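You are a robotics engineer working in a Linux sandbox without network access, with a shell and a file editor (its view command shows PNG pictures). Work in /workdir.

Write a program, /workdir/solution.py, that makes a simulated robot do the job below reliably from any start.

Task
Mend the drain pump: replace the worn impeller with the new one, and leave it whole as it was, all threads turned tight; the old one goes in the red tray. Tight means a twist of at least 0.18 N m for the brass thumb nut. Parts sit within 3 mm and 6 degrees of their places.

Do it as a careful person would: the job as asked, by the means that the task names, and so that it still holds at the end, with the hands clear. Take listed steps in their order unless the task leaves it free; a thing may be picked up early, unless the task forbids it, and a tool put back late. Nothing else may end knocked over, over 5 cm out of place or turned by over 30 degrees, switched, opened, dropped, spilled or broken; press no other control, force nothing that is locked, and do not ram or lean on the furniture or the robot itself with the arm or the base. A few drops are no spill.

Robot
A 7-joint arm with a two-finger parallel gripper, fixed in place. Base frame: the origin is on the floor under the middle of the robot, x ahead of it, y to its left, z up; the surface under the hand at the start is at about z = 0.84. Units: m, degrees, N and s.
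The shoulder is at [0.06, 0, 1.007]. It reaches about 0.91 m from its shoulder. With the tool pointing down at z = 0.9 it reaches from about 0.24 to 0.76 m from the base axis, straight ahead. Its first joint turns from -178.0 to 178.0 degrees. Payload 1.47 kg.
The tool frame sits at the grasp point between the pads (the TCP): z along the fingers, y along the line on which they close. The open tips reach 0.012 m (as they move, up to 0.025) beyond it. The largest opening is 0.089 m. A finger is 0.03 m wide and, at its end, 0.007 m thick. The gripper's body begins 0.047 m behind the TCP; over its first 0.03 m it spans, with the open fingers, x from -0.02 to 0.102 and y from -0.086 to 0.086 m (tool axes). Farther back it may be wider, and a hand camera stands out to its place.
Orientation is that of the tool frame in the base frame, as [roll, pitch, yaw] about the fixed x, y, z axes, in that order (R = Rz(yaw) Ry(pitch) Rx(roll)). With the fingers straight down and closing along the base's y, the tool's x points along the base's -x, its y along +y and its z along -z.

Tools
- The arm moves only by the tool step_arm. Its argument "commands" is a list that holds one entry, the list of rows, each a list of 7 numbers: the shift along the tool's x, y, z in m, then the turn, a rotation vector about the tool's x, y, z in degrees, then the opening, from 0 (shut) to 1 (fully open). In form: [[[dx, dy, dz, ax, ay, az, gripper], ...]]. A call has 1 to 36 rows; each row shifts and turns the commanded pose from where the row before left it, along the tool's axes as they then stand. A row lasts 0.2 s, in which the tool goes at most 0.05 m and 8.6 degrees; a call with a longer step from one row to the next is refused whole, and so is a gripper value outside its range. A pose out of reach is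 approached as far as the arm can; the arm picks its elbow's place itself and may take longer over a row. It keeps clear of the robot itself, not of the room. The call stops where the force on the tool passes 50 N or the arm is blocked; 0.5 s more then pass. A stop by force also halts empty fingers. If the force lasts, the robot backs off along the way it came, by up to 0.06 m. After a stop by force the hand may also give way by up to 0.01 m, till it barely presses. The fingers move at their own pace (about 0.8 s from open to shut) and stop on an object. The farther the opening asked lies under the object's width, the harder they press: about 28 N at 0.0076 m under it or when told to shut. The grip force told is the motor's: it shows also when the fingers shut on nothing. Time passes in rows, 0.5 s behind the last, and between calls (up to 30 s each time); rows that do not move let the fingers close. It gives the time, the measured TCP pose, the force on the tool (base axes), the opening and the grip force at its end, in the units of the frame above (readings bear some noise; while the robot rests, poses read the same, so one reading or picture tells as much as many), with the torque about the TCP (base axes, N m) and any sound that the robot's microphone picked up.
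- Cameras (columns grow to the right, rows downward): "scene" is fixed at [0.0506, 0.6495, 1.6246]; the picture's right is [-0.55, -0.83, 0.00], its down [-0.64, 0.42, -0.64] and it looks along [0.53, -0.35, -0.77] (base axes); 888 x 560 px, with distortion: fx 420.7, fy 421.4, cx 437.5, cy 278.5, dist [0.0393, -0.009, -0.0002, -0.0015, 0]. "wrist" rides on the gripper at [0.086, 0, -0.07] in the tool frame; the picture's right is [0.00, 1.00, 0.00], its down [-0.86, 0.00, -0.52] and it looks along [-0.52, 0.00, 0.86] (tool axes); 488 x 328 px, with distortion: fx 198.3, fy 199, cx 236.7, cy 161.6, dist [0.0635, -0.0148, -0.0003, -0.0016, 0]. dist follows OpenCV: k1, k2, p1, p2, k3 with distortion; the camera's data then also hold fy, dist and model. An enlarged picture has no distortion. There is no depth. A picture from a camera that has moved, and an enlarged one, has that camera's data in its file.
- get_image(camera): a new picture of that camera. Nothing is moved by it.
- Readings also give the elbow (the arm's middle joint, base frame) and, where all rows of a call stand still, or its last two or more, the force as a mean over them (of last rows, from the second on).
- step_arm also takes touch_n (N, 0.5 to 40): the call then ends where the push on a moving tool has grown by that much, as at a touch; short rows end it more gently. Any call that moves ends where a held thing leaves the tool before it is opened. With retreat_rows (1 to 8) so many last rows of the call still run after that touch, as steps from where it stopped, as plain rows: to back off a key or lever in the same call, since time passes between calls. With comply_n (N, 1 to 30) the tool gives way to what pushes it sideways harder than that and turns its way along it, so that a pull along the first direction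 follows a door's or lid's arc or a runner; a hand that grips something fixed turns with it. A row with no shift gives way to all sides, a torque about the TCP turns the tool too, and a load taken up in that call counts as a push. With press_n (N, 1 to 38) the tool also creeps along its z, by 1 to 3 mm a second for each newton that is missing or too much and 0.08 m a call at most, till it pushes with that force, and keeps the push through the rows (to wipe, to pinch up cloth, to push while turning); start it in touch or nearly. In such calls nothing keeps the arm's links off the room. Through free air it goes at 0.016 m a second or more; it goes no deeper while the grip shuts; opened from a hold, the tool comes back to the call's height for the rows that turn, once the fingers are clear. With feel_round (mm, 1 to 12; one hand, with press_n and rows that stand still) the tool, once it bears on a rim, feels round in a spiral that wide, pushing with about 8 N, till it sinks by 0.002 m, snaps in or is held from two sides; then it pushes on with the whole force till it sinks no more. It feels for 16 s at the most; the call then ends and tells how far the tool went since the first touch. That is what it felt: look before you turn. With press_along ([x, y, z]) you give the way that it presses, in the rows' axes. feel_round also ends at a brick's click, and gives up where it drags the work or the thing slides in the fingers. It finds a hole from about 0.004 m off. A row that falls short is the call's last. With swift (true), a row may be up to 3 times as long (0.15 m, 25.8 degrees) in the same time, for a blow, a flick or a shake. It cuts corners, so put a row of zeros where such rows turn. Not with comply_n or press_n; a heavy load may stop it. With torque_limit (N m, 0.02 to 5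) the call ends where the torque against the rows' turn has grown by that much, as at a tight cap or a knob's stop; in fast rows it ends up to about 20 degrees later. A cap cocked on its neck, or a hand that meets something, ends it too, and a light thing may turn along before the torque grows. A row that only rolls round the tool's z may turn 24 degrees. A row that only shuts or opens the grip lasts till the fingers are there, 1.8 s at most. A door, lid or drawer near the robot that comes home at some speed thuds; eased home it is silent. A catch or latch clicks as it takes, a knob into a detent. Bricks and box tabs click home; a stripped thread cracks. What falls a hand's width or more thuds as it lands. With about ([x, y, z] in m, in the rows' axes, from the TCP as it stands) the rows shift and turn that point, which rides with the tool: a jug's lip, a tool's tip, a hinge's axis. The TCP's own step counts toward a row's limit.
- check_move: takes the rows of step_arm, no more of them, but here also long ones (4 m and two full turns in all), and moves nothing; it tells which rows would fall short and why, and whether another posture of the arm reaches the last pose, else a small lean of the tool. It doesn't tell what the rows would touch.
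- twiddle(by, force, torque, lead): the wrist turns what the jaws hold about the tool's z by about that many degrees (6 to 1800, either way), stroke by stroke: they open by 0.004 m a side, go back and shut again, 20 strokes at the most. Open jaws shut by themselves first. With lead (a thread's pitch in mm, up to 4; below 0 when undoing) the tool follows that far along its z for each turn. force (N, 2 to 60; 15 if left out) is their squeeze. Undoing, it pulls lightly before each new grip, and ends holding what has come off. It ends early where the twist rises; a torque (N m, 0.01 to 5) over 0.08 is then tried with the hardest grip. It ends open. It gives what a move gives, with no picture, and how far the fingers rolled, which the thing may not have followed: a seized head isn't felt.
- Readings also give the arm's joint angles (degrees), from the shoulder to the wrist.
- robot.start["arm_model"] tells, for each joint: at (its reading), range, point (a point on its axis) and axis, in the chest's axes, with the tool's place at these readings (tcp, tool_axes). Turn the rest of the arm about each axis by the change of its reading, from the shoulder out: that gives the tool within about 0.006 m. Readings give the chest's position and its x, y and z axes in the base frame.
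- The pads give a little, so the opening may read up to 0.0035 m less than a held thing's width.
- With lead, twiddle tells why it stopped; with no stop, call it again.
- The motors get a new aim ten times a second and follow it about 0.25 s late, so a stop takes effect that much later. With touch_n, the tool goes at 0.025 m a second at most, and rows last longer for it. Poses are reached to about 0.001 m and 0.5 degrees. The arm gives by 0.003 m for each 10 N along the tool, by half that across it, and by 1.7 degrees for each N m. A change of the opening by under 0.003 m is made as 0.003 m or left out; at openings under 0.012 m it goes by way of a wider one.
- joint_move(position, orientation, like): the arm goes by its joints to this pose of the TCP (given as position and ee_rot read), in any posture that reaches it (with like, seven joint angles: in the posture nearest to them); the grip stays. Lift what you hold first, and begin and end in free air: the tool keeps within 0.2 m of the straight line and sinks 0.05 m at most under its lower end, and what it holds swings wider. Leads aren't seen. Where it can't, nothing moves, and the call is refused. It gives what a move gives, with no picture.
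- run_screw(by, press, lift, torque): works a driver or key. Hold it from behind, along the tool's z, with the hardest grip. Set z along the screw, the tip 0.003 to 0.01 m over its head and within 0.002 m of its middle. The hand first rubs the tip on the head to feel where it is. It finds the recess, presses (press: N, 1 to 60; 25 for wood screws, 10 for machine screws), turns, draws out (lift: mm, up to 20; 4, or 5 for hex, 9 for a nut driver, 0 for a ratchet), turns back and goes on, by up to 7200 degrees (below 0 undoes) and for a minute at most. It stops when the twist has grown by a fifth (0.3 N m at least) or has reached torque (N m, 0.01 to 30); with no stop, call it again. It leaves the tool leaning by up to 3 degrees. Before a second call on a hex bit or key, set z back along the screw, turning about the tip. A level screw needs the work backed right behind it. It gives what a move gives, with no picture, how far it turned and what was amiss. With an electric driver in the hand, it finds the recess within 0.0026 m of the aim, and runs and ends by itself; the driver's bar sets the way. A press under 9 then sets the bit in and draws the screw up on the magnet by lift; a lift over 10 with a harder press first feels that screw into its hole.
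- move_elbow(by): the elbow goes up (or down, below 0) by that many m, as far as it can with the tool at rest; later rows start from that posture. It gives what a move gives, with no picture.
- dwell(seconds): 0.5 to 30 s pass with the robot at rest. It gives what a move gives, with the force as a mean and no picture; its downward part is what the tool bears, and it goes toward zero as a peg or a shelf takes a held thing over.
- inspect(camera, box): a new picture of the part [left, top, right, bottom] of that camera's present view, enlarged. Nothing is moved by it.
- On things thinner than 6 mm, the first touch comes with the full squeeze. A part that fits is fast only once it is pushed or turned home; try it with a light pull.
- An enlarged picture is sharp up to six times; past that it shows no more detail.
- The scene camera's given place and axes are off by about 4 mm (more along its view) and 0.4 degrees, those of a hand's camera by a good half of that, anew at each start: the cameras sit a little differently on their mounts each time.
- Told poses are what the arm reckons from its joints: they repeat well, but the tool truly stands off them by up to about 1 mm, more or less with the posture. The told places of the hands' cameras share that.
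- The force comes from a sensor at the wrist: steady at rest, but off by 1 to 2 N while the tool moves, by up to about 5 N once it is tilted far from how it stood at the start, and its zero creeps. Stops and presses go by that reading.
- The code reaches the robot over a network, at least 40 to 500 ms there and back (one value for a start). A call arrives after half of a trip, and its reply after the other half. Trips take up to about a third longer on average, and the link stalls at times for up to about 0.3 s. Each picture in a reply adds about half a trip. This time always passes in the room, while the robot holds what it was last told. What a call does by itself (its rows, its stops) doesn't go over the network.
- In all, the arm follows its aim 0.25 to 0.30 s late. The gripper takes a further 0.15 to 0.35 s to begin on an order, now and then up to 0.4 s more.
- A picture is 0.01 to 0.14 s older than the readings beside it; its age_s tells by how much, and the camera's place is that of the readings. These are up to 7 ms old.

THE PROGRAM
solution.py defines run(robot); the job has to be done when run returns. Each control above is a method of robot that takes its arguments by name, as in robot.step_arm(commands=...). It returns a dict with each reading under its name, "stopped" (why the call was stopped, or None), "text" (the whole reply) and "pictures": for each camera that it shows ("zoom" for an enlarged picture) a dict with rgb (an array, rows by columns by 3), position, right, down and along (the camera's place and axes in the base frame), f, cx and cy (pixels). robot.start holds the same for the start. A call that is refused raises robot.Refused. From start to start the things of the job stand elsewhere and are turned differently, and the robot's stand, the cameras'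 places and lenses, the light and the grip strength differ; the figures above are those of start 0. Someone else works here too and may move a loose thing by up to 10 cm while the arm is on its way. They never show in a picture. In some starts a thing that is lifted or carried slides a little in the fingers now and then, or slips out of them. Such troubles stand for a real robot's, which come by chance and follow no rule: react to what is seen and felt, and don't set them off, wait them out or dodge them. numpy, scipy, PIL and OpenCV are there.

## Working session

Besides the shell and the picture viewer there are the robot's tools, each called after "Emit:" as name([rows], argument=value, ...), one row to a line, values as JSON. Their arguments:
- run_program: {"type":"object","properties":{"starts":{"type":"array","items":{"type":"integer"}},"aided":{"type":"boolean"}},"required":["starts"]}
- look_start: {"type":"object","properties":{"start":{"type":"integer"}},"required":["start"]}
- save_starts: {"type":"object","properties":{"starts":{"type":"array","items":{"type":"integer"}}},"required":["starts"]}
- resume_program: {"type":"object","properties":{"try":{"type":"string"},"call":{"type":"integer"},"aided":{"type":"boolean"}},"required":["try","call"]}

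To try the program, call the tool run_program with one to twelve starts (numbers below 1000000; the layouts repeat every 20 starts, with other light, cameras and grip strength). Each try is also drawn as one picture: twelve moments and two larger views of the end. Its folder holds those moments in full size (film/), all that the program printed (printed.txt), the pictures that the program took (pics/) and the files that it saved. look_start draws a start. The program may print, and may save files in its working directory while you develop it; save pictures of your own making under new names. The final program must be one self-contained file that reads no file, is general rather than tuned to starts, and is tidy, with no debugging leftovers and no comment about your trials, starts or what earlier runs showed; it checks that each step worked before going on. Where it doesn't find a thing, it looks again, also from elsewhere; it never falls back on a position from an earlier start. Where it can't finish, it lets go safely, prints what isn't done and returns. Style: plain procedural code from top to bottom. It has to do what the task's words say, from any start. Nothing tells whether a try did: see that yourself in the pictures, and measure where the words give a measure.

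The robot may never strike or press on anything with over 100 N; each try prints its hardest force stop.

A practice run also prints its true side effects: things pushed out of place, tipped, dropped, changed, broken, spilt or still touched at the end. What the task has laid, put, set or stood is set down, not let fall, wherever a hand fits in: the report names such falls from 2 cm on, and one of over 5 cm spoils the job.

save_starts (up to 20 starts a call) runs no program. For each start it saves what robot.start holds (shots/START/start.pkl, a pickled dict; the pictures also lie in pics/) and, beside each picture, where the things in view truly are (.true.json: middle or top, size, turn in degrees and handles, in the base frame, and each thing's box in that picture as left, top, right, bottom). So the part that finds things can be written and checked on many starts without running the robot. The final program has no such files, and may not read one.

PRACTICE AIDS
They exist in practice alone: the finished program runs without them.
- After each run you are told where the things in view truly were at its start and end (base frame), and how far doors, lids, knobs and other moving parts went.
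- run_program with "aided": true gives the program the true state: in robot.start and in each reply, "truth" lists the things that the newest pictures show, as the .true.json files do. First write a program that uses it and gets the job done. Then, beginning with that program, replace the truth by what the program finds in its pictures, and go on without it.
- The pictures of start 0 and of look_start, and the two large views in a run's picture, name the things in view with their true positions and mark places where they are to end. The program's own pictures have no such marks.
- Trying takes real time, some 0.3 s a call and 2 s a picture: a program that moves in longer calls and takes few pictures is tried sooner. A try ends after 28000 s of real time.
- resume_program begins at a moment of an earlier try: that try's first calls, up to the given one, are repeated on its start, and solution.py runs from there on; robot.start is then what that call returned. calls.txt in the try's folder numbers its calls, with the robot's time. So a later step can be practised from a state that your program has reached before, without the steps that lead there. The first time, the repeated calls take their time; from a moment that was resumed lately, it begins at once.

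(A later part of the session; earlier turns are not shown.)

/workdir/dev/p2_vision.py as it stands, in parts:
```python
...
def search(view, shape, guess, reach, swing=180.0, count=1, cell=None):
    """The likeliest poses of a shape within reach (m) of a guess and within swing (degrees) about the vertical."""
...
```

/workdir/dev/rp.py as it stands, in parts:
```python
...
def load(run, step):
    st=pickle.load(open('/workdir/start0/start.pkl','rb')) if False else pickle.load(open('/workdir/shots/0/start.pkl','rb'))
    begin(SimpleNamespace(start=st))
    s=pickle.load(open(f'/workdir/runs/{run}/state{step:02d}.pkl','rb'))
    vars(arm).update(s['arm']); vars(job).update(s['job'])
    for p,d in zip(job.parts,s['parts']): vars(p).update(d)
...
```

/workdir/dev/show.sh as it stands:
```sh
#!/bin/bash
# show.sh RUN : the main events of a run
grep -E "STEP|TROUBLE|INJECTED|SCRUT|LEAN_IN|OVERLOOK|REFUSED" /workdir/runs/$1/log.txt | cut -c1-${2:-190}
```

```bash
cd /workdir/dev; cat > t15.py <<'E'
import pickle, numpy as np
out=pickle.load(open('colours.pkl','rb'))
np.set_printoptions(precision=2,suppress=True,linewidth=170)
for k in ('motor','chamber','plate','new','cover','nut','cap','worn','scrap'):
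    A=[];B=[]
    for run,r in out.items():
        if k in r and 'motor' in r:
            m=r['motor']; c=np.median(m[m[:,0]<20],0)[1:3] if (m[:,0]<20).any() else np.median(m,0)[1:3]
            A.append(r[k][:,1:3]); B.append(r[k][:,1:3]-c+[-0.13,0.13])
    A=np.vstack(A);B=np.vstack(B)
    print(k,len(A),'raw',np.percentile(A,[0,2,50,98,100],axis=0).T.ravel(),'\n      cor',np.percentile(B,[0,2,50,98,100],axis=0).T.ravel())
for run,r in out.items():
    if 'motor' in r:
        m=r['motor']; print(run, m[m[:,0]<20][:,1:].round(2).tolist(), np.median(m,0)[1:])
E
python t15.py; sed -n '/^ 22[5-9]\|^ 23[0-1]/p' /workdir/runs/021_start115/log.txt | cut -c1-170; sed -n '/^ 24[4-9]\|^ 25[0-9]\|^ 260/p' /workdir/runs/021_start115/log.txt | cut -c1-220
```

```text
motor 591 raw [-0.32 -0.19 -0.13 -0.05 -0.03  0.04  0.05  0.13  0.18  0.24] 
      cor [-0.16 -0.15 -0.13 -0.1  -0.08  0.09  0.11  0.13  0.15  0.15]
chamber 246 raw [-0.15 -0.07 -0.01  0.06  0.07 -0.12 -0.11 -0.01  0.06  0.08] 
      cor [-0.04 -0.03 -0.01  0.03  0.03 -0.05 -0.03 -0.01  0.03  0.03]
plate 236 raw [-0.06 -0.04  0.04  0.09  0.1  -0.19 -0.18 -0.1  -0.03 -0.03] 
      cor [-0.03 -0.02  0.04  0.1   0.12 -0.15 -0.14 -0.1  -0.03 -0.03]
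new 148 raw [-0.04 -0.03  0.02  0.1   0.12 -0.24 -0.21 -0.06  0.    0.01] 
      cor [-0.05 -0.04  0.02  0.07  0.09 -0.19 -0.18 -0.06  0.01  0.01]
cover 256 raw [-0.73 -0.66 -0.51 -0.34 -0.29  0.32  0.34  0.44  0.6   0.67] 
      cor [-0.65 -0.63 -0.53 -0.34 -0.31  0.32  0.33  0.45  0.58  0.64]
nut 742 raw [ 0.06  0.11  0.26  0.43  0.44 -1.03 -0.96 -0.84 -0.48 -0.32] 
      cor [ 0.08  0.13  0.25  0.39  0.42 -0.95 -0.93 -0.84 -0.47 -0.32]
cap 287 raw [ 0.04  0.05  0.14  0.32  0.34 -1.55 -1.49 -1.27 -0.73 -0.67] 
      cor [ 0.01  0.04  0.15  0.27  0.29 -1.5  -1.45 -1.27 -0.74 -0.63]
worn 126 raw [ 0.21  0.21  0.3   0.39  0.39 -0.51 -0.47 -0.35 -0.25 -0.23] 
      cor [ 0.23  0.24  0.3   0.34  0.36 -0.43 -0.41 -0.35 -0.28 -0.27]
scrap 41 raw [ 0.87  0.88  1.02  1.22  1.23 -0.11 -0.11  0.01  0.1   0.12] 
      cor [ 0.85  0.86  1.05  1.18  1.19 -0.04 -0.03  0.01  0.07  0.07]
015_start1 [[-0.12, 0.11, 106.51], [-0.14, 0.12, 126.56]] [ -0.14   0.12 124.76]
015_start10 [[-0.13, 0.14, 119.59], [-0.14, 0.14, 128.01]] [ -0.14   0.14 135.19]
015_start11 [[-0.11, 0.12, 137.99], [-0.12, 0.13, 141.55]] [ -0.12   0.13 147.17]
015_start12 [[-0.15, 0.17, 109.78], [-0.19, 0.18, 114.88]] [ -0.17   0.17 120.56]
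015_start2 [[-0.15, 0.1, 161.17]] [ -0.15   0.1  172.19]
015_start3 [[-0.08, 0.05, 106.01], [-0.08, 0.05, 115.8]] [ -0.08   0.05 115.73]
015_start4 [[-0.1, 0.13, 159.77], [-0.11, 0.13, 156.07]] [ -0.11   0.13 159.77]
015_start5 [[-0.12, 0.1, 143.4], [-0.13, 0.11, 162.52]] [ -0.12   0.1  151.98]
015_start6 [[-0.16, 0.16, 109.67], [-0.16, 0.15, 128.42]] [ -0.16   0.15 125.34]
015_start7 [[-0.1, 0.1, 142.14], [-0.09, 0.09, 158.66]] [ -0.09   0.09 159.36]
015_start8 [] [ -0.12   0.14 138.42]
021_start112 [[-0.06, 0.09, 140.64], [-0.05, 0.08, 154.02]] [ -0.05   0.08 148.07]
021_start113 [[-0.06, 0.08, 133.81], [-0.05, 0.08, 137.13]] [ -0.05   0.08 150.12]
021_start114 [[-0.19, 0.18, 137.58], [-0.19, 0.19, 143.04]] [ -0.18   0.18 153.02]
021_start115 [[-0.31, 0.23, 128.7]] [ -0.31   0.23 127.71]
021_start116 [[-0.1, 0.12, 130.85], [-0.13, 0.13, 129.47]] [ -0.11   0.13 135.64]
021_start117 [[-0.18, 0.13, 109.55], [-0.18, 0.12, 129.71]] [ -0.17   0.13 129.41]
021_start118 [[-0.07, 0.09, 121.49], [-0.06, 0.09, 124.81]] [ -0.07   0.09 132.91]
021_start119 [[-0.17, 0.15, 137.51]] [ -0.18   0.16 139.65]
021_start121 [[-0.16, 0.15, 152.86], [-0.16, 0.15, 154.92]] [ -0.16   0.14 161.62]
021_start124 [[-0.16, 0.16, 149.52]] [ -0.16   0.16 153.78]
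021_start125 [[-0.13, 0.14, 120.08], [-0.13, 0.12, 136.96]] [ -0.13   0.11 147.34]
021_start126 [[-0.15, 0.14, 100.06], [-0.15, 0.14, 120.68]] [ -0.15   0.14 118.86]
 225  376.1   fit plate U (405.0 181.1 840.3 | -0.2 l0.0) q0.96 p0.59  
 225  376.1   fit plate U (405.0 181.1 840.3 | -0.2 l0.0) q0.96 p0.59  
 225  376.1   fit plate L (405.0 181.5 839.5 | -0.2 l0.1) q0.95 p0.59  
 225  376.1 STEP 5 park ['chamber'] cpu 8
 226  378.2    . step 5  p [404.7, 181.0, 1019.3] q7 108.3 F [-0.3, 0.1, 0.6] Tz -0.01 w 0.0699  
 227  380.3    . step 3  p [455.1, 265.7, 1019.4] q7 123.4 F [-0.3, 0.0, 0.7] Tz 0.0 w 0.0699  
 229  382.6    . step 6  p [630.8, 120.2, 1018.3] q7 108.3 F [-0.4, -0.1, 0.9] Tz -0.01 w 0.0699  
 230  382.6   fit motor U (630.1 119.6 839.1 | -0.3 l0.1) q0.98 p1.00  
 230  382.6   fit motor U (630.1 119.6 839.1 | -0.3 l0.1) q0.98 p1.00  
 230  382.6   fit motor L (630.1 119.6 839.1 | -0.3 l0.1) q0.99 p1.00  
 231  382.6   fit chamber U (630.0 120.1 922.7 | -0.5 l0.0) q0.82 p0.18  
 231  382.6   fit chamber U (630.0 120.1 922.7 | 179.5 l0.0) q0.79 p0.51  
 231  382.6   fit chamber L (630.0 119.9 923.1 | -0.4 l0.0) q0.81 p0.19  
 231  382.6 TROUBLE the chamber is not where it was
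 244  456.1    . step 23  p [629.9, 151.0, 1058.1] q7 -53.4 F [-0.5, 0.2, 0.5] Tz -0.01 w 0.0888  
 245  456.1    check every row is in reach
 246  457.7    . step 1  p [629.9, 150.8, 1057.7] q7 -53.2 F [-0.9, 0.0, 0.6] Tz 0.01 w 0.068  ['mean force: [-0.64, 0.13, 0.58]']
 247  460.1    . step 8  p [630.9, 151.0, 1059.8] q7 -67.5 F [-0.5, 0.6, -0.2] Tz 0.08 w 0.068  
 248  463.9    . step 2 {'touch_n': 6} p [630.9, 150.9, 982.5] q7 -53.6 F [-0.6, 0.4, -0.3] Tz 0.08 w 0.0676  
 248  463.9 LEAN_IN chamber [-0 10 111 | y-90 tilt 120] open 0.068 part at [0 -0 111 | y0 tilt 180]
 249  465.4    . step 1 {'touch_n': 4} p [630.5, 151.3, 962.8] q7 -51.3 F [-0.4, 0.4, 0.0] Tz 0.06 w 0.0676  
 250  468.6    . step 13 {'touch_n': 3} p [630.3, 130.4, 950.5] q7 -48.4 F [-0.7, 0.5, -0.2] Tz 0.09 w 0.068  
 251  470.4    . step 1  p [630.3, 130.5, 950.8] q7 -48.4 F [-0.7, 0.6, -0.1] Tz 0.1 w 0.056  ['mean force: [-0.67, 0.56, -0.09]']
 252  471.9    . step 1 {'touch_n': 12} p [630.7, 134.3, 953.5] q7 -49.0 F [2.7, 3.3, -0.5] Tz -0.05 w 0.056 STOP ["stopped in row 1: the force on the tool changed by as much as was asked; the commanded pose now lies on 
 252  471.9 TROUBLE the hand met something on its way
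 253  473.2    . step 36 {'touch_n': 3} p [630.6, 134.4, 951.1] q7 -48.9 F [0.3, 0.9, -0.1] Tz 0.06 w 0.056 STOP ["stopped in row 3: the force on the tool changed by as much as was asked; the commanded pose now lies on t
 254  474.3    . step 36 {'touch_n': 3} p [630.6, 134.4, 951.2] q7 -48.9 F [0.1, 0.9, 0.1] Tz 0.05 w 0.056 STOP ["stopped in row 2: the force on the tool changed by as much as was asked; the commanded pose now lies on th
 255  475.6    . step 1  p [630.4, 133.0, 951.2] q7 -48.7 F [-0.4, 0.6, 0.1] Tz 0.06 w 0.068  ['mean force: [0.19, 1.07, -0.06]']
 256  477.9    . step 1 {'touch_n': 6} p [630.7, 167.5, 971.0] q7 -54.6 F [-0.6, 0.2, -0.2] Tz 0.08 w 0.068  
 257  480.7    . step 4  p [629.5, 167.7, 1059.8] q7 -75.7 F [-0.5, 0.4, 0.0] Tz 0.07 w 0.068  
 258  482.2    . step 1  p [629.6, 167.5, 1059.9] q7 -75.7 F [-0.7, 0.4, 0.0] Tz 0.09 w 0.0888  ['mean force: [-0.67, 0.43, -0.06]']
 259  483.0    . step 18  p [629.3, 167.3, 1059.8] q7 -75.8 F [-0.8, 0.5, 0.0] Tz 0.11 w 0.0888  ['out of reach, approached as far as the arm can: row 1 (row 1: the arm is stretched; short by 0.004 m and 5.0 degrees)']
 259  483.0 TROUBLE a place is out of reach
 260  483.9    . step 18  p [629.3, 167.4, 1059.7] q7 -75.8 F [-0.6, 0.3, 0.0] Tz 0.08 w 0.0888  ['out of reach, approached as far as the arm can: row 1 (row 1: the arm is stretched; short by 0.004 m and 5.0 degrees)']
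 260  483.9 TROUBLE a place is out of reach
```

```bash
cd /workdir/runs; for r in 021_start112 021_start113 021_start114 021_start117 021_start121; do echo $r; grep -E "fit chamber U" $r/log.txt | awk '{print $1,$10,$12,$13}' | tr '\n' ';' | cut -c1-1100; echo; done
```

```text
021_start112
295 0.3 q0.88 p0.93;295 0.2 q0.88 p0.93;298 0.2 q0.88 p0.91;298 0.2 q0.88 p0.91;300 0.5 q0.92 p0.90;300 0.5 q0.92 p0.90;300 0.4 q0.90 p0.91;319 -0.3 q0.97 p0.95;319 -0.3 q0.97 p0.95;475 -0.3 q0.99 p0.96;475 -0.3 q0.99 p0.96;479 -0.3 q0.95 p0.96;479 -0.3 q0.95 p0.96;481 -0.3 q0.97 p0.96;481 -0.3 q0.97 p0.96;483 -0.3 q0.98 p0.94;483 -0.3 q0.98 p0.94;483 -0.3 q0.91 p0.95;503 2.1 q0.99 p0.97;503 2.1 q0.99 p0.97;507 2.0 q0.95 p0.95;507 2.0 q0.95 p0.95;509 2.0 q0.97 p0.95;509 2.0 q0.97 p0.95;511 2.0 q0.97 p0.94;511 2.0 q0.97 p0.94;511 2.0 q0.95 p0.95;537 0.2 q0.91 p0.95;537 0.2 q0.91 p0.95;

021_start113
234 0.1 q0.78 p0.96;234 0.1 q0.79 p0.96;237 0.2 q0.80 p0.92;237 0.2 q0.80 p0.92;239 -0.2 q0.84 p0.90;239 -0.2 q0.84 p0.90;239 -0.1 q0.85 p0.91;258 -0.1 q0.88 p0.94;258 -0.0 q0.89 p0.94;456 0.5 q0.84 p0.96;456 0.5 q0.85 p0.96;460 -0.1 q0.89 p0.95;460 -0.1 q0.89 p0.95;462 -0.2 q0.86 p0.95;462 -0.2 q0.86 p0.95;464 0.1 q0.87 p0.91;464 0.1 q0.87 p0.91;464 0.1 q0.79 p0.95;490 -0.3 q0.84 p0.96;490 -0.2 q0.84 p0.96;

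021_start114
269 0.2 q0.86 p0.96;269 0.2 q0.86 p0.96;272 0.3 q0.84 p0.94;272 0.3 q0.84 p0.94;274 0.1 q0.87 p0.91;274 0.1 q0.87 p0.91;274 0.3 q0.85 p0.94;287 0.1 q0.92 p0.97;287 0.1 q0.92 p0.97;442 0.3 q0.96 p1.00;442 0.3 q0.96 p1.00;446 0.2 q0.93 p0.97;446 0.2 q0.93 p0.97;448 0.2 q0.93 p0.97;448 0.2 q0.93 p0.97;450 0.2 q0.90 p0.95;450 0.2 q0.90 p0.95;450 0.2 q0.91 p0.97;479 -0.1 q0.84 p0.95;479 -0.1 q0.84 p0.95;

021_start117
222 -0.2 q0.83 p1.00;222 -0.2 q0.83 p1.00;226 -0.1 q0.82 p0.97;226 -0.1 q0.82 p0.97;228 -0.2 q0.81 p0.97;228 -0.2 q0.81 p0.97;228 -0.1 q0.83 p0.97;243 -0.0 q0.83 p1.00;243 -0.1 q0.85 p1.00;395 0.3 q0.93 p1.00;395 0.3 q0.93 p1.00;399 0.3 q0.87 p1.00;399 0.3 q0.87 p1.00;401 -0.3 q0.85 p1.00;401 -0.3 q0.85 p1.00;403 0.1 q0.90 p0.98;403 0.1 q0.90 p0.98;403 0.0 q0.85 p1.00;431 0.0 q0.85 p1.00;431 0.0 q0.85 p1.00;

021_start121
224 -0.3 q0.86 p1.00;224 -0.3 q0.86 p1.00;227 -0.2 q0.85 p1.00;227 -0.2 q0.85 p1.00;229 -0.5 q0.89 p0.98;229 -0.5 q0.89 p0.98;229 -0.3 q0.87 p1.00;246 -0.1 q0.95 p0.99;246 -0.1 q0.95 p0.99;411 0.1 q0.95 p1.00;411 0.1 q0.95 p1.00;415 -0.1 q0.96 p1.00;415 -0.1 q0.96 p1.00;417 0.0 q0.95 p1.00;417 0.0 q0.95 p1.00;419 -0.1 q0.94 p0.99;419 -0.1 q0.94 p0.99;419 -0.1 q0.92 p1.00;447 -0.3 q0.86 p1.00;447 -0.3 q0.86 p1.00;
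```

```bash
cd /workdir/dev; ./show.sh 021_start125 170 | grep -v OVERLOOK; echo; ./show.sh 021_start112 170 | grep -v OVERLOOK; echo; ./show.sh 021_start124 170 | grep -v OVERLOOK
```

```text
   0    0.0 STEP 0 survey [] cpu 0
  18   33.6 STEP 1 park ['left nut'] cpu 3
  81  139.7 TROUBLE the left nut slipped out of the fingers
  86  148.4 TROUBLE the left nut is not where it was
  96  168.7 SCRUT left nut guess [-2 49 126 | y16 tilt 5] got [0 48 129 | y33 tilt 1] mid [0 48 139 | y33 tilt 1] TRUE [] from 90 cpu 19
 126  239.5 STEP 2 park ['right nut'] cpu 29
 199  365.1 STEP 3 park ['cover'] cpu 31
 227  401.0 STEP 4 park ['wear plate'] cpu 32
 258  440.4 STEP 5 park ['chamber'] cpu 33
 288  481.6 STEP 6 park ['cap'] cpu 34
 320  522.5 TROUBLE the cap does not stand where it was put
 330  547.1 SCRUT cap guess [-203 5 17 | y60 tilt 108] got [-197 7 9 | y143 tilt 96] mid [-201 10 8 | y143 tilt 96] TRUE [] from 324 cpu 14
 337  579.0 LEAN_IN cap [-213 20 30 | y143 tilt 124] open 0.028 part at [-197 7 9 | y143 tilt 96]
 347  604.5 LEAN_IN cap [-140 2 29 | y90 tilt 160] open 0.028 part at [-140 18 2 | y88 tilt 20]
 361  637.7 SCRUT cap guess [-145 13 6 | y34 tilt 75] got [-141 17 12 | y108 tilt 177] mid [-141 17 7 | y108 tilt 177] TRUE [] from 355 cpu 14
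 368  667.2 LEAN_IN cap [-149 27 29 | y126 tilt 123] open 0.028 part at [-141 17 12 | y108 tilt 177]
 378  691.1 LEAN_IN cap [-120 -37 28 | y90 tilt 165] open 0.028 part at [-120 -25 10 | y85 tilt 105]
 392  723.0 SCRUT cap guess [-120 -31 7 | y96 tilt 91] got [-120 -31 8 | y92 tilt 83] mid [-120 -25 9 | y92 tilt 83] TRUE [] from 386 cpu 14
 399  755.6 LEAN_IN cap [-121 -15 28 | y-89 tilt 177] open 0.028 part at [-120 -31 8 | y92 tilt 83]
 409  783.2 LEAN_IN cap [-140 32 26 | y90 tilt 120] open 0.028 part at [-140 22 2 | y-89 tilt 20]
 423  816.4 SCRUT cap guess [-136 16 7 | y133 tilt 85] got [-140 22 0 | y177 tilt 1] mid [-141 22 6 | y177 tilt 1] TRUE [] from 417 cpu 14
 423  816.4 STEP 7 discard ['worn impeller'] cpu 105
 454  874.9 STEP 8 fit_impeller ['new impeller'] cpu 106
 505  945.5 STEP 9 push_on ['cap'] cpu 107
 546  999.3 STEP 10 slide_on ['chamber'] cpu 108
 554 1010.7 TROUBLE the chamber is not where it was
 564 1046.3 SCRUT chamber guess [-321 235 -0 | y3 tilt 1] got [-321 235 0 | y3 tilt 0] mid [-321 235 14 | y3 tilt 0] TRUE [] from 558 cpu 34
 598 1122.9 STEP 11 slide_on ['wear plate'] cpu 158
 636 1170.1 STEP 12 slide_on ['cover'] cpu 159
 675 1217.5 STEP 13 screw_on ['left nut'] cpu 160
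 750 1338.4 STEP 14 screw_on ['right nut'] cpu 161
 818 1454.0 STEP 15 tighten ['left nut'] cpu 162
 847 1481.7 STEP 16 tighten ['right nut'] cpu 163
 880 1512.7 STEP 17 withdraw [] cpu 163

   0    0.0 STEP 0 survey [] cpu 0
  18   36.6 STEP 1 park ['left nut'] cpu 3
  93  179.3 STEP 2 park ['right nut'] cpu 5
 156  295.5 TROUBLE the right nut slipped out of the fingers
 166  322.6 SCRUT right nut guess [-143 -110 18 | y-0 tilt 177] got [-144 -109 20 | y-149 tilt 177] mid [-144 -109 10 | y-149 tilt 177] TRUE [] from 160 cpu 18
 173  358.5 LEAN_IN right nut [-135 -108 37 | y-173 tilt 157] open 0.028 part at [-144 -109 20 | y-149 tilt 177]
 183  385.6 LEAN_IN right nut [-138 35 28 | y90 tilt 120] open 0.028 part at [-140 18 17 | y95 tilt 100]
 197  421.8 SCRUT right nut guess [-137 21 13 | y-94 tilt 89] got [-140 21 12 | y-91 tilt 89] mid [-140 11 12 | y-91 tilt 89] TRUE [] from 191 cpu 19
 204  462.5 LEAN_IN right nut [-140 -9 28 | y-91 tilt 121] open 0.0383 part at [-140 21 12 | y-91 tilt 89]
 214  489.0 LEAN_IN right nut [-152 -84 31 | y-30 tilt 150] open 0.0383 part at [-140 -92 0 | y-32 tilt 0]
 228  527.2 SCRUT right nut guess [-139 -92 8 | y-0 tilt 8] got [-140 -92 -1 | y-123 tilt 1] mid [-140 -92 9 | y-123 tilt 1] TRUE [] from 222 cpu 17
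 228  527.2 STEP 3 park ['cover'] cpu 74
 258  585.8 STEP 4 park ['wear plate'] cpu 75
 289  630.9 STEP 5 park ['chamber'] cpu 76
 319  677.7 STEP 6 park ['cap'] cpu 77
 351  724.1 STEP 7 discard ['worn impeller'] cpu 78
 383  771.7 STEP 8 fit_impeller ['new impeller'] cpu 79
 427  841.5 STEP 9 push_on ['cap'] cpu 80
 473  907.7 STEP 10 slide_on ['chamber'] cpu 80
 491  934.5 TROUBLE the chamber slipped out of the fingers
 501  969.6 SCRUT chamber guess [-231 226 -1 | y2 tilt 1] got [-232 226 -2 | y2 tilt 0] mid [-232 226 12 | y2 tilt 0] TRUE [] from 495 cpu 35
 537 1053.5 STEP 11 slide_on ['wear plate'] cpu 132
 569 1100.0 STEP 12 slide_on ['cover'] cpu 133
 578 1113.7 TROUBLE the cover is not where it was
 588 1144.0 SCRUT cover guess [-211 -77 -3 | y0 tilt 1] got [-212 -77 -1 | y-180 tilt 1] mid [-212 -77 12 | y-180 tilt 1] TRUE [] from 582 cpu 22
 621 1211.6 STEP 13 screw_on ['left nut'] cpu 164
 690 1337.9 STEP 14 screw_on ['right nut'] cpu 165
 764 1472.1 STEP 15 tighten ['left nut'] cpu 166
 796 1507.4 STEP 16 tighten ['right nut'] cpu 167
 830 1544.3 STEP 17 withdraw [] cpu 167

   0    0.0 STEP 0 survey [] cpu 0
  18   32.6 STEP 1 park ['left nut'] cpu 3
  84  148.2 STEP 2 park ['right nut'] cpu 4
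 159  273.4 STEP 3 park ['cover'] cpu 6
 190  309.2 STEP 4 park ['wear plate'] cpu 7
 216  344.6 STEP 5 park ['chamber'] cpu 8
 245  383.7 STEP 6 park ['cap'] cpu 9
 277  423.3 STEP 7 discard ['worn impeller'] cpu 10
 297  444.6 TROUBLE the worn impeller slipped out of the fingers
 329  483.7 STEP 8 fit_impeller ['new impeller'] cpu 11
 378  549.5 STEP 9 push_on ['cap'] cpu 12
 423  605.4 STEP 10 slide_on ['chamber'] cpu 13
 454  648.7 STEP 11 slide_on ['wear plate'] cpu 15
 492  693.1 STEP 12 slide_on ['cover'] cpu 16
 526  730.3 TROUBLE the cover does not slide down the studs
 580  791.8 STEP 13 screw_on ['left nut'] cpu 19
 656  909.3 STEP 14 screw_on ['right nut'] cpu 20
 722 1021.9 STEP 15 tighten ['left nut'] cpu 21
 748 1046.6 STEP 16 tighten ['right nut'] cpu 21
 773 1070.6 STEP 17 withdraw [] cpu 22
```

```bash
cd /workdir/runs; r(){ awk -v a=$2 -v b=$3 '$1>=a && $1<=b' $1/log.txt | cut -c1-175; echo; }; r 021_start125 303 320; r 021_start125 546 554;  r 021_start112 569 578
```

```text
 303  496.5    . step 1  p [495.2, -325.0, 964.5] q7 55.5 F [-0.1, -0.5, 0.0] Tz 0.0 w 0.0299  
 304  497.4    . step 1  p [495.0, -324.2, 964.5] q7 55.1 F [-0.1, -0.5, 0.3] Tz 0.0 w 0.0299  
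 305  498.2    . step 1  p [495.0, -325.0, 964.3] q7 55.5 F [0.2, -0.7, 0.6] Tz 0.0 w 0.0299  
 306  499.0    . step 1  p [496.2, -323.9, 964.4] q7 55.6 F [0.3, -0.7, 0.7] Tz 0.0 w 0.0299  
 307  499.9    . step 1  p [495.1, -325.0, 964.4] q7 55.5 F [0.2, -0.4, 0.5] Tz 0.01 w 0.0299  
 308  501.1    . step 1  p [494.9, -325.0, 964.7] q7 55.3 F [-0.5, -0.5, 0.8] Tz 0.0 w 0.0158  ['mean force: [-0.22, -0.45, 0.62]']
 309  501.1   fit cap L (495.2 -325.1 937.7 | -44.8 l0.0) q1.00 p0.94  
 310  504.1    . step 11 {'touch_n': 40} p [494.3, -324.9, 984.4] q7 56.0 F [0.1, -0.6, 0.2] Tz 0.0 w 0.0158  ['heard: pop']
 311  505.5    . step 4 {'touch_n': 10} p [494.9, -324.6, 998.6] q7 56.6 F [0.2, -0.8, 0.0] Tz 0.0 w 0.0158  
 312  506.4    . step 1  p [494.5, -325.3, 1019.8] q7 57.4 F [0.4, 0.1, 0.1] Tz 0.01 w 0.0158  
 313  508.6    . step 8  p [409.2, -212.8, 1019.7] q7 69.1 F [-0.1, -0.7, 0.2] Tz 0.01 w 0.0158  
 314  514.2    . step 4 {'touch_n': 4} p [409.2, -212.6, 896.9] q7 65.6 F [-0.2, -0.8, 0.1] Tz 0.0 w 0.018  
 315  514.2   fit cap F (412.7 -209.4 864.7 | -59.5 l3.3) q0.84 p0.00  
 315  514.2   fit cap F (419.7 -217.5 869.2 | -59.6 l1.9) q0.72 p0.00  
 315  514.2  grasp cap False (-4.9 -0.2 32.2 | 104.8 l3.6) slide [-1.1  4.8 -5.2] [ 3.9 -0.6  0.1]
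 316  516.0    . step 5 {'touch_n': 3} p [406.3, -216.1, 879.0] q7 64.0 F [0.0, -0.3, 0.3] Tz 0.0 w 0.018  
 317  519.2    . step 12 {'touch_n': 2.5} p [405.7, -215.9, 863.9] q7 63.4 F [-0.2, -0.4, 1.1] Tz 0.0 w 0.018 STOP ["stopped in row 12: the force on the tool changed by as muc
 318  520.5    . step 1  p [406.1, -216.1, 865.1] q7 63.4 F [-0.3, -0.5, 2.6] Tz -0.01 w 0.0295  ['mean force: [-0.1, -0.58, 1.55]']
 319  522.5    . step 1 {'touch_n': 6} p [405.6, -215.8, 899.1] q7 65.1 F [-0.2, -0.6, 0.4] Tz 0.0 w 0.0299  
 320  522.5   fit cap U (409.0 -213.3 841.5 | -59.5 l0.0) q0.03 p0.00  
 320  522.5   fit cap U (406.2 -218.0 838.5 | -59.5 l0.0) q0.04 p0.00  
 320  522.5   fit cap L (405.6 -218.4 839.8 | -59.5 l0.0) q0.03 p0.00  
 320  522.5 TROUBLE the cap does not stand where it was put

 546  999.3   fit cap U (495.4 -324.6 936.9 | -44.9 l0.0) q1.00 p0.64  
 546  999.3   fit cap U (495.4 -324.6 936.9 | -44.9 l0.0) q0.99 p0.64  
 546  999.3   fit cap L (495.1 -324.9 937.8 | -44.9 l0.0) q1.00 p0.64  
 546  999.3 STEP 10 slide_on ['chamber'] cpu 108
 547 1001.8    . step 8  p [479.1, -21.5, 1019.2] q7 122.5 F [-0.4, -0.5, 0.4] Tz 0.01 w 0.0299  
 548 1001.8   fit chamber U (479.8 -21.3 838.8 | -44.9 l0.0) q0.97 p1.00  
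 548 1001.8   fit chamber U (479.8 -21.3 838.8 | -44.9 l0.0) q0.97 p1.00  
 548 1001.8   fit chamber L (479.6 -21.5 839.7 | -44.9 l0.0) q0.98 p1.00  
 549 1003.6    . step 1  p [479.3, -21.6, 1019.7] q7 122.4 F [-0.5, -0.3, 0.5] Tz 0.0 w 0.0698  ['mean force: [-0.46, -0.42, 0.44]']
 550 1004.4    . step 1  p [479.4, -21.7, 1019.7] q7 122.4 F [-0.4, -0.3, 0.4] Tz 0.0 w 0.0698  
 551 1008.7    . step 3 {'touch_n': 5} p [479.1, -21.1, 929.6] q7 125.1 F [-0.1, -0.1, 0.8] Tz 0.0 w 0.0698  
 552 1008.7   fit chamber U (479.8 -21.5 839.5 | -44.9 l0.0) q0.92 p1.00  
 552 1008.7   fit chamber U (479.8 -21.5 839.5 | -44.9 l0.0) q0.92 p1.00  
 552 1008.7   fit chamber L (479.7 -21.6 839.7 | -44.9 l0.0) q0.93 p1.00  
 553 1010.7    . step 1 {'touch_n': 5} p [479.1, -20.7, 899.6] q7 127.2 F [-0.1, -0.3, 0.4] Tz 0.0 w 0.0698  
 554 1010.7   fit chamber U (479.7 -21.9 839.6 | -44.8 l0.0) q0.00 p0.37  
 554 1010.7   fit chamber U (488.5 -29.6 839.8 | -37.4 l0.0) q0.01 p0.95  
 554 1010.7   fit chamber L (488.5 -29.5 839.7 | -37.3 l0.0) q0.00 p0.95  
 554 1010.7 TROUBLE the chamber is not where it was

 569 1100.0   fit plate U (629.9 119.6 950.9 | 0.6 l0.0) q0.96 p1.00  
 569 1100.0   fit plate U (629.9 119.6 950.9 | 0.6 l0.0) q0.96 p1.00  
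 569 1100.0   fit plate L (629.9 119.6 950.9 | 0.6 l0.0) q0.96 p1.00  
 569 1100.0 STEP 12 slide_on ['cover'] cpu 133
 570 1101.5    . step 1  p [629.8, 119.8, 1020.2] q7 85.1 F [0.1, 0.0, -0.3] Tz 0.01 w 0.07  ['stops so far: 1, the hardest at 50 N']
 571 1103.8    . step 7  p [404.1, -21.1, 1018.2] q7 114.7 F [-0.1, -0.2, -0.3] Tz 0.01 w 0.07  ['stops so far: 1, the hardest at 50 N']
 572 1103.8   fit cover U (405.1 -23.0 839.2 | 0.3 l0.0) q1.00 p1.00  
 572 1103.8   fit cover U (405.1 -23.0 839.2 | 0.3 l0.0) q1.00 p1.00  
 572 1103.8   fit cover L (405.1 -23.1 839.8 | 0.3 l0.1) q1.00 p1.00  
 573 1106.0    . step 1  p [404.4, -21.1, 1018.6] q7 114.6 F [0.0, -0.1, -0.2] Tz 0.01 w 0.036  ['mean force: [-0.03, -0.19, -0.32]', 'stops so far: 1, the hardest at 50 N']
 574 1107.0    . step 1  p [405.5, -23.2, 1020.8] q7 113.7 F [-0.1, 0.1, -0.5] Tz 0.0 w 0.036  ['stops so far: 1, the hardest at 50 N']
 575 1111.3    . step 3 {'touch_n': 5} p [405.4, -23.4, 935.0] q7 115.1 F [-0.3, -0.1, 0.0] Tz 0.02 w 0.036  ['stops so far: 1, the hardest at 50 N']
 576 1111.3   fit cover U (405.4 -22.5 839.7 | 0.3 l0.1) q0.98 p1.00  
 576 1111.3   fit cover U (405.4 -22.5 839.7 | 0.3 l0.1) q0.98 p1.00  
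 576 1111.3   fit cover L (405.4 -22.6 839.8 | 0.3 l0.1) q0.98 p1.00  
 577 1113.7    . step 1 {'touch_n': 5} p [405.5, -23.4, 904.7] q7 115.4 F [0.0, 0.0, 0.0] Tz 0.02 w 0.036  ['stops so far: 1, the hardest at 50 N']
 578 1113.7   fit cover U (406.4 -23.3 839.7 | -0.9 l0.1) q0.09 p0.29  
 578 1113.7   fit cover U (408.4 -14.7 841.7 | -8.8 l0.1) q0.15 p0.32  
 578 1113.7   fit cover L (408.7 -14.2 839.8 | -8.9 l0.1) q0.16 p0.32  
 578 1113.7 TROUBLE the cover is not where it was
```

```bash
cd /workdir/runs; r(){ awk -v a=$2 -v b=$3 '$1>=a && $1<=b' $1/log.txt | cut -c1-175; echo; }; r 021_start124 505 545
```

```text
 505  708.7    . step 1  p [355.4, 29.4, 874.3] q7 81.5 F [0.0, -0.1, 0.9] Tz 0.0 w 0.036  
 506  709.5    . step 1  p [354.6, 29.5, 874.2] q7 81.9 F [0.2, -0.1, 0.7] Tz 0.0 w 0.036  
 507  710.3    . step 1  p [355.5, 29.4, 875.2] q7 81.9 F [0.1, -0.2, 0.7] Tz -0.01 w 0.036  
 508  711.1    . step 1  p [354.9, 29.8, 874.3] q7 81.5 F [0.2, 0.0, 0.8] Tz 0.0 w 0.036  
 509  711.9    . step 1  p [354.9, 29.8, 874.3] q7 81.5 F [0.2, 0.0, 0.7] Tz 0.0 w 0.036  
 510  712.7    . step 1  p [355.6, 29.1, 875.3] q7 81.5 F [0.1, -0.1, 0.7] Tz 0.0 w 0.036  
 511  714.0    . step 1  p [355.4, 29.3, 875.3] q7 81.4 F [0.0, -0.1, 0.9] Tz -0.01 w 0.0219  ['mean force: [0.0, -0.03, 0.89]']
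 512  714.0   fit cover L (355.4 29.8 839.6 | 0.3 l0.1) q0.92 p0.99  
 513  716.3    . step 8 {'touch_n': 10} p [355.5, 29.8, 904.8] q7 81.3 F [0.2, -0.1, 0.4] Tz -0.01 w 0.0219  
 514  717.9    . step 5  p [355.5, 29.6, 1019.7] q7 82.0 F [0.2, -0.3, 0.5] Tz -0.01 w 0.0219  
 515  721.3    . step 14  p [580.9, 170.9, 1019.4] q7 115.4 F [0.1, 0.0, 0.7] Tz 0.0 w 0.0219  
 516  721.3   fit motor U (579.1 171.0 840.4 | 0.4 l0.0) q0.94 p1.00  
 516  721.3   fit motor U (579.2 180.4 840.4 | 0.3 l0.1) q0.50 p0.99  
 516  721.3   fit motor L (579.1 171.0 840.0 | 0.4 l0.0) q0.93 p1.00  
 517  722.5    . step 1 {'touch_n': 4} p [579.0, 170.5, 1013.5] q7 115.2 F [1.8, 0.5, 0.9] Tz -0.09 w 0.0219  
 518  722.5   fit motor U (579.3 171.3 840.6 | 0.4 l0.0) q0.92 p1.00  
 518  722.5   fit motor U (579.3 172.6 840.3 | 0.4 l0.2) q0.88 p1.00  
 518  722.5   fit motor L (579.3 171.3 840.0 | 0.4 l0.0) q0.92 p1.00  
 519  722.5   fit cover F (578.9 170.0 980.2 | 0.3 l0.8) q0.60 p0.67  
 519  722.5   fit cover F (577.5 157.3 979.7 | -1.9 l2.1) q0.45 p0.84  
 519  722.5  grasp cover True (0.7 0.0 33.3 | 90.0 l0.6) slide [-0.3 -1.1  2.4] [0.7 0.7 0.2]
 520  724.2    . step 3  p [578.7, 172.2, 1004.5] q7 116.2 F [0.7, -0.3, 0.6] Tz 0.0 w 0.0219  
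 521  725.0    . step 1  p [578.6, 172.0, 1005.6] q7 115.8 F [0.1, -0.4, 0.6] Tz 0.01 w 0.0219  
 522  725.8    . step 1  p [578.8, 172.4, 1004.3] q7 116.1 F [-0.1, -0.8, 0.5] Tz 0.0 w 0.0219  
 523  726.6    . step 1  p [579.0, 172.4, 1005.3] q7 116.0 F [0.2, -0.8, 0.8] Tz -0.01 w 0.0219  
 524  728.0    . step 13 {'touch_n': 4} p [579.1, 172.3, 1004.3] q7 116.6 F [0.0, 0.0, 1.5] Tz -0.01 w 0.0219 STOP ["stopped in row 4: the force on the tool changed by as much
 525  729.3    . step 13 {'touch_n': 4} p [579.1, 172.3, 1004.3] q7 116.6 F [0.0, 0.1, 1.3] Tz -0.01 w 0.0219 STOP ["stopped in row 4: the force on the tool changed by as much
 526  730.3    . step 2 {'touch_n': 10} p [578.7, 172.2, 1010.4] q7 116.4 F [0.1, 0.0, 0.5] Tz -0.01 w 0.0219  
 526  730.3 TROUBLE the cover does not slide down the studs
 527  731.1    . step 1  p [578.8, 172.1, 1019.4] q7 116.2 F [0.0, -0.1, 0.4] Tz -0.01 w 0.0219  
 528  732.0    . step 1  p [579.8, 170.7, 1019.5] q7 115.4 F [0.0, -0.1, 0.6] Tz -0.01 w 0.0219  
 529  732.0   fit motor U (579.5 170.7 840.4 | 0.4 l0.0) q0.91 p1.00  
 529  732.0   fit motor U (579.5 178.1 840.4 | 0.4 l0.1) q0.61 p1.00  
 529  732.0   fit motor L (579.5 170.7 840.0 | 0.4 l0.0) q0.91 p1.00  
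 530  733.3    . step 1 {'touch_n': 4} p [579.5, 171.7, 1009.8] q7 116.3 F [0.1, 0.0, 0.4] Tz -0.01 w 0.0219  
 531  733.3   fit motor U (579.3 171.1 840.6 | 0.4 l0.0) q0.93 p1.00  
 531  733.3   fit motor U (579.4 172.5 840.4 | 0.4 l0.2) q0.90 p1.00  
 531  733.3   fit motor L (579.3 171.1 840.0 | 0.4 l0.0) q0.93 p1.00  
 532  733.3   fit cover F (580.0 170.4 975.8 | -0.0 l0.7) q0.56 p0.67  
 532  733.3   fit cover F (581.1 168.2 975.0 | -2.7 l1.7) q0.48 p0.79  
 532  733.3  grasp cover False (0.7 0.0 33.3 | 90.0 l0.6) slide [-0.3 -1.1  2.4] [0.7 0.7 0.2]
 533  734.5    . step 1  p [579.4, 171.6, 1019.8] q7 116.2 F [-0.1, 0.0, 0.6] Tz -0.01 w 0.0219  
 534  737.6    . step 12  p [404.9, 29.9, 1019.9] q7 82.8 F [0.2, -0.1, 0.8] Tz -0.01 w 0.0219  
 536  739.2    . step 3  p [354.9, 29.8, 1019.9] q7 81.6 F [-0.1, -0.1, 0.6] Tz -0.01 w 0.0219  
 537  744.5    . step 3 {'touch_n': 4} p [354.5, 29.7, 903.3] q7 81.3 F [-0.1, -0.2, 0.4] Tz 0.0 w 0.0219  
 538  744.5   fit cover F (355.0 28.5 872.4 | 0.4 l2.5) q0.50 p0.65  
 538  744.5   fit cover F (354.8 29.5 861.2 | 0.6 l5.7) q0.70 p0.71  
 538  744.5  grasp cover False (-0.1 -0.1 42.1 | 90.2 l6.2) slide [-0.2 -0.3 -6.4] [ 6.3  1.  -0.1]
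 539  746.0    . step 4 {'touch_n': 3} p [355.4, 29.0, 890.2] q7 81.2 F [0.1, -0.1, 0.6] Tz 0.0 w 0.0219  
 540  747.5    . step 12 {'touch_n': 2.5} p [355.5, 29.0, 887.4] q7 81.3 F [0.1, -0.3, 0.7] Tz 0.0 w 0.0219 STOP ["stopped in row 4: the force on the tool changed by as much a
 541  748.7    . step 1  p [355.4, 29.0, 887.4] q7 81.3 F [0.0, -0.3, 0.7] Tz 0.0 w 0.036  ['mean force: [0.09, -0.27, 0.77]']
 542  750.7    . step 1 {'touch_n': 6} p [354.7, 28.7, 922.3] q7 81.1 F [0.1, -0.1, 0.6] Tz -0.01 w 0.036  
 543  750.7   fit cover U (355.2 29.1 839.1 | 0.9 l0.0) q0.93 p1.00  
 543  750.7   fit cover U (355.2 29.1 839.1 | 0.9 l0.0) q0.93 p1.00  
 543  750.7   fit cover L (355.2 28.9 839.8 | 0.9 l0.1) q0.95 p1.00  
 544  752.3    . step 4  p [354.1, 28.2, 1020.3] q7 81.2 F [0.4, -0.2, 0.9] Tz -0.01 w 0.036  
 545  753.1    . step 1  p [356.6, 29.8, 1020.3] q7 81.9 F [0.0, -0.3, 0.7] Tz -0.01 w 0.036  
```

```bash
cd /workdir/runs; r(){ awk -v a=$2 -v b=$3 '$1>=a && $1<=b' $1/log.txt | grep -v " fit " | cut -c1-200; echo; }; r 021_start112 410 427;  r 021_start112 458 473; for x in 021_start1*; do grep -h "heard" $x/log.txt | grep -v pop | awk -v n=$x '{print n, $0}' | sed 's/ p \[.*F/ F/' | cut -c1-130; done | head -40
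```

```text
 410  810.6  grasp new impeller True (0.8 0.0 30.1 | 134.9 l0.3) slide [ 0.7 -0.4 -0.1] [-0.  -0.   0.1]
 411  812.7    . step 2  p [629.4, 120.5, 975.5] q7 27.9 F [0.1, 0.3, -0.3] Tz 0.02 w 0.0275  
 412  814.6    . step 5 {'touch_n': 4} p [630.0, 120.7, 968.0] q7 27.6 F [0.1, 0.2, -0.3] Tz 0.02 w 0.0275  
 413  818.2    . step 14 {'touch_n': 16} p [630.0, 120.1, 954.8] q7 26.9 F [-4.2, 1.3, 11.8] Tz 0.0 w 0.0275  
 414  820.0    . step 1  p [630.0, 120.1, 954.6] q7 27.0 F [0.0, 0.0, -0.4] Tz 0.02 w 0.0456  ['mean force: [0.05, 0.07, -0.21]']
 415  822.1    . step 1 {'touch_n': 6} p [629.9, 120.7, 978.9] q7 28.0 F [0.2, 0.0, -0.4] Tz 0.02 w 0.0456  
 416  823.8    . step 1  p [629.9, 120.7, 978.7] q7 28.0 F [0.1, 0.1, -0.4] Tz 0.02 w 0.0124  ['mean force: [0.14, 0.07, -0.48]']
 417  825.2    . step 3  p [630.5, 119.6, 987.2] q7 28.3 F [0.1, -0.1, -0.2] Tz 0.02 w 0.0124  
 418  828.9    . step 16 {'touch_n': 3} p [630.3, 120.1, 964.9] q7 27.5 F [0.0, -0.1, 0.1] Tz 0.02 w 0.0124 STOP ["stopped in row 15: the force on the tool changed by as much as was asked; the command
 419  830.5    . step 4  p [630.3, 120.1, 964.7] q7 27.4 F [-3.2, 1.0, 9.2] Tz 0.01 w 0.0124  
 420  832.1    . step 4  p [630.2, 120.1, 962.0] q7 27.2 F [-5.1, 1.7, 14.7] Tz 0.0 w 0.0128  
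 421  833.7    . step 4  p [630.2, 120.2, 961.8] q7 27.2 F [-8.3, 2.4, 23.6] Tz -0.01 w 0.0133  
 422  835.3    . step 4  p [630.3, 120.3, 961.7] q7 27.2 F [-11.0, 3.2, 31.6] Tz -0.02 w 0.0136  
 423  836.6    . step 2  p [631.3, 120.5, 962.1] q7 27.4 F [-2.8, 0.1, 3.7] Tz 0.0 w 0.0128 STOP ['stops so far: 1, the hardest at 50 N', 'stopped in row 2: the force on the tool passed its limit at 5
 424  837.7    . step 1  p [630.7, 120.2, 985.9] q7 28.2 F [0.2, 0.1, -0.3] Tz 0.02 w 0.0124  ['stops so far: 1, the hardest at 50 N']
 425  839.3    . step 1  p [630.9, 119.8, 986.2] q7 28.2 F [0.2, 0.1, -0.4] Tz 0.02 w 0.0456  ['mean force: [0.19, 0.08, -0.39]', 'stops so far: 1, the hardest at 50 N']
 426  841.5    . step 1 {'touch_n': 6} p [630.9, 120.3, 1021.3] q7 29.8 F [0.2, 0.2, -0.3] Tz 0.02 w 0.0456  ['stops so far: 1, the hardest at 50 N']
 427  841.5 STEP 9 push_on ['cap'] cpu 80

 458  883.4    . step 4 {'touch_n': 16} p [630.3, 121.1, 965.9] q7 70.3 F [-1.8, 0.9, 7.8] Tz 0.02 w 0.0156  ['stops so far: 1, the hardest at 50 N']
 459  885.4    . step 1  p [630.2, 121.1, 965.9] q7 70.5 F [0.2, 0.1, -0.4] Tz 0.02 w 0.0296  ['mean force: [0.19, 0.13, -0.15]', 'stops so far: 1, the hardest at 50 N']
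 460  887.6    . step 1 {'touch_n': 6} p [629.5, 121.0, 995.4] q7 71.6 F [0.2, 0.2, -0.5] Tz 0.01 w 0.0296  ['stops so far: 1, the hardest at 50 N']
 461  889.2    . step 1  p [629.9, 120.8, 995.3] q7 71.6 F [0.2, 0.1, -0.3] Tz 0.02 w 0.0  ['mean force: [0.22, 0.11, -0.36]', 'stops so far: 1, the hardest at 50 N']
 462  890.4    . step 2  p [630.5, 120.2, 999.7] q7 71.7 F [0.2, 0.0, -0.4] Tz 0.01 w 0.0  ['stops so far: 1, the hardest at 50 N']
 463  894.2    . step 16 {'touch_n': 3} p [630.4, 119.7, 975.3] q7 70.7 F [0.2, -0.1, 0.1] Tz 0.02 w 0.0 STOP ['stops so far: 1, the hardest at 50 N', "stopped in row 15: the force on the tool changed
 464  895.8    . step 4  p [630.9, 119.8, 974.9] q7 70.8 F [-2.1, 0.4, 8.9] Tz 0.02 w 0.0  ['stops so far: 1, the hardest at 50 N']
 465  897.4    . step 4  p [631.1, 120.0, 974.4] q7 70.6 F [-3.1, 2.2, 16.8] Tz 0.01 w 0.0  ['stops so far: 1, the hardest at 50 N']
 466  899.1    . step 4  p [631.1, 120.0, 973.4] q7 70.4 F [-5.5, 3.0, 24.5] Tz 0.01 w 0.0  ['heard: snap', 'stops so far: 1, the hardest at 50 N']
 467  900.7    . step 4  p [631.1, 120.0, 973.4] q7 70.3 F [-8.0, 3.7, 32.0] Tz 0.02 w 0.0  ['stops so far: 1, the hardest at 50 N']
 468  901.9    . step 2  p [631.1, 120.0, 973.3] q7 70.3 F [-9.1, 3.9, 35.2] Tz 0.01 w 0.0  ['stops so far: 1, the hardest at 50 N']
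 469  902.9    . step 1  p [631.1, 119.9, 973.3] q7 70.3 F [-10.2, 4.0, 38.2] Tz 0.02 w 0.0  ['stops so far: 1, the hardest at 50 N']
 470  904.1    . step 2  p [630.7, 120.0, 999.5] q7 71.9 F [0.1, 0.2, -0.2] Tz 0.01 w 0.0  ['stops so far: 1, the hardest at 50 N']
 471  905.5    . step 1  p [630.8, 119.7, 999.6] q7 71.9 F [0.1, 0.0, -0.3] Tz 0.01 w 0.0299  ['mean force: [0.14, 0.01, -0.37]', 'stops so far: 1, the hardest at 50 N']
 472  907.7    . step 1 {'touch_n': 6} p [631.0, 120.1, 1034.5] q7 73.6 F [0.0, -0.1, -0.4] Tz 0.01 w 0.0299  ['stops so far: 1, the hardest at 50 N']
 473  907.7 STEP 10 slide_on ['chamber'] cpu 80

021_start112  156  295.5    . step 33  F [0.1, 0.2, -0.1] Tz 0.0 w 0.0 STOP ['heard: thud', 'stopped in row 6: the held thing left
021_start112  466  899.1    . step 4  F [-5.5, 3.0, 24.5] Tz 0.01 w 0.0  ['heard: snap', 'stops so far: 1, the hardest at 50 N']
021_start113  447  647.2    . step 4  F [-8.6, -1.1, 23.4] Tz -0.01 w 0.0  ['heard: snap']
021_start114  434  737.6    . step 4  F [-9.1, -2.9, 19.7] Tz 0.01 w 0.0  ['heard: snap']
021_start116  399  654.7    . step 4  F [-7.8, -3.2, 22.0] Tz 0.01 w 0.0  ['heard: snap']
021_start117  207  385.9    . step 4 {'touch_n': 4} F [-0.4, 0.1, 0.3] Tz 0.01 w 0.0467 STOP ['heard: thud', 'stopped in row 2: th
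021_start117  386  703.0    . step 4  F [-6.0, -2.1, 17.8] Tz -0.01 w 0.0  ['heard: snap']
021_start118  382  678.9    . step 6 {'touch_n': 16} F [-3.4, 1.6, 7.0] Tz -0.01 w 0.0155  ['heard: snap']
021_start119  410  626.6    . step 4  F [-8.5, 1.0, 25.1] Tz 0.03 w 0.0  ['heard: snap']
021_start121  402  607.1    . step 4  F [-9.6, -5.6, 25.8] Tz 0.03 w 0.0  ['heard: snap']
021_start124  416  597.9    . step 4  F [-9.9, -4.0, 27.0] Tz 0.0 w 0.0  ['heard: snap']
021_start125  321  524.8    . step 7  F [0.0, -0.6, -0.1] Tz 0.0 w 0.0299  ['heard: thud']
021_start125  538  989.9    . step 4  F [-4.0, 2.2, 15.9] Tz 0.0 w 0.0  ['heard: snap']
021_start126  412  655.4    . step 4  F [-9.2, -6.7, 26.4] Tz 0.0 w 0.0  ['heard: snap']
021_start126  656 1009.5    . step 9  F [-0.7, -0.9, -0.2] Tz 0.0 w 0.0 STOP ['heard: thud', 'stopped in row 3: the held thing lef
```

```bash
cd /workdir/runs; python - <<'E'
import re,glob,collections,numpy as np
d=collections.defaultdict(list)
for f in sorted(glob.glob('021_*/log.txt')):
    L=open(f).read().split('\n')
    for i,l in enumerate(L):
        m=re.match(r'\s*\d+\s+[\d.]+\s+grasp (.*) (True|False)',l)
        if m:
            qs=[re.search(r'fit \w+ F .*q([\d.]+) p([\d.]+)',x) for x in L[i-3:i]]
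            qs=[(float(q[1]),float(q[2])) for q in qs if q]
            d[m[1].replace('left ','').replace('right ',''),m[2]].append(max(qs))
for k,v in sorted(d.items()):
    v=np.array(v); print(k,len(v),'q',np.sort(v[:,0])[:8],np.median(v[:,0]),'p',np.sort(v[:,1])[:5])
E
```

```text
('cap', 'False') 2 q [0.84 0.98] 0.9099999999999999 p [0.   0.89]
('cap', 'True') 22 q [0.96 0.98 0.98 1.   1.   1.   1.   1.  ] 1.0 p [0.8  0.86 0.88 0.89 0.9 ]
('chamber', 'True') 22 q [0.87 0.88 0.88 0.89 0.89 0.9  0.91 0.91] 0.91 p [0.86 0.88 0.88 0.88 0.89]
('cover', 'False') 3 q [0.56 0.7  0.9 ] 0.7 p [0.67 0.71 1.  ]
('cover', 'True') 23 q [0.6  0.87 0.89 0.89 0.93 0.93 0.94 0.94] 0.96 p [0.67 0.73 0.81 0.92 0.94]
('new impeller', 'True') 11 q [0.86 0.87 0.88 0.89 0.89 0.89 0.9  0.92] 0.89 p [0.82 0.85 0.85 0.89 0.9 ]
('nut', 'False') 7 q [0.89 0.89 0.89 0.89 0.9  0.91 0.95] 0.89 p [0.93 0.95 0.95 0.98 1.  ]
('nut', 'True') 40 q [0.87 0.88 0.88 0.88 0.88 0.88 0.88 0.88] 0.91 p [0.88 0.88 0.88 0.88 0.89]
('wear plate', 'True') 22 q [0.85 0.9  0.91 0.92 0.94 0.94 0.94 0.95] 0.965 p [0.63 1.   1.   1.   1.  ]
('worn impeller', 'False') 3 q [0.95 0.96 0.97] 0.96 p [0.77 0.78 1.  ]
('worn impeller', 'True') 8 q [0.94 0.94 0.95 0.96 0.96 0.96 0.97 0.97] 0.96 p [0.64 0.77 0.83 0.91 0.98]
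```

```bash
cd /workdir/runs; python - <<'E'
import re,glob
for f in sorted(glob.glob('021_*/log.txt')+glob.glob('015_*/log.txt')):
    step=0; out=[]; on=False
    for l in open(f):
        w=l.split()
        if len(w)>3 and w[2]=='STEP': step=int(w[3])
        if step!=8: continue
        m=re.search(r'p \[[-\d.]+, [-\d.]+, ([-\d.]+)\].*F \[([-\d.]+), ([-\d.]+), ([-\d.]+)\].* w ([\d.]+)',l)
        if m and (float(m[4])>4 or "'touch_n': 16" in l): out.append('%s:%s'%(m[1],m[4]))
    print(f[:12],' '.join(out))
E
```

```text
015_start1/l 952.1:21.1
015_start10/ 952.2:17.9
015_start11/ 
015_start12/ 962.5:4.2
015_start2/l 962.4:4.2
015_start3/l 
015_start4/l 
015_start5/l 
015_start6/l 952.3:20.4
015_start7/l 
015_start8/l 
015_start9/l 
021_start112 954.8:11.8 964.7:9.2 962.0:14.7 961.8:23.6 961.7:31.6
021_start113 966.3:1.2 976.4:9.3 972.9:12.3 970.8:19.3 966.4:21.1 962.3:22.9 962.2:31.1
021_start114 965.6:0.1 974.4:7.8 971.4:13.1 967.4:17.5 961.9:19.1 961.7:26.2
021_start115 
021_start116 955.0:12.0 965.3:7.9 962.7:12.4 961.8:19.7 962.0:29.4 961.9:34.0 961.9:36.8
021_start117 955.1:13.7 963.9:11.3 961.9:18.5 961.9:29.3 961.9:35.1 961.9:36.7 961.9:38.7
021_start118 963.5:-6.4 972.3:9.4 970.5:16.0 965.5:17.0 962.4:21.9 962.5:30.6 962.3:34.0
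021_start119 962.5:0.8 972.9:9.5 972.4:16.9 970.4:23.5 964.2:22.3 963.0:28.6 962.2:33.7
021_start121 959.9:0.0 970.7:8.9 970.4:18.7 964.6:18.2 962.0:24.5 962.0:33.2 962.0:36.8
021_start124 955.5:14.9 965.5:10.9 961.8:15.5 962.4:23.5 961.7:31.9 961.8:36.5 961.6:39.3
021_start125 953.4:12.0 963.7:10.0 961.6:16.5 961.5:25.5 961.6:31.6 961.6:35.8 961.6:37.5
021_start126 965.2:0.2 974.6:7.5 972.6:13.7 970.2:19.8 963.7:18.1 962.6:26.4 962.6:33.4
```

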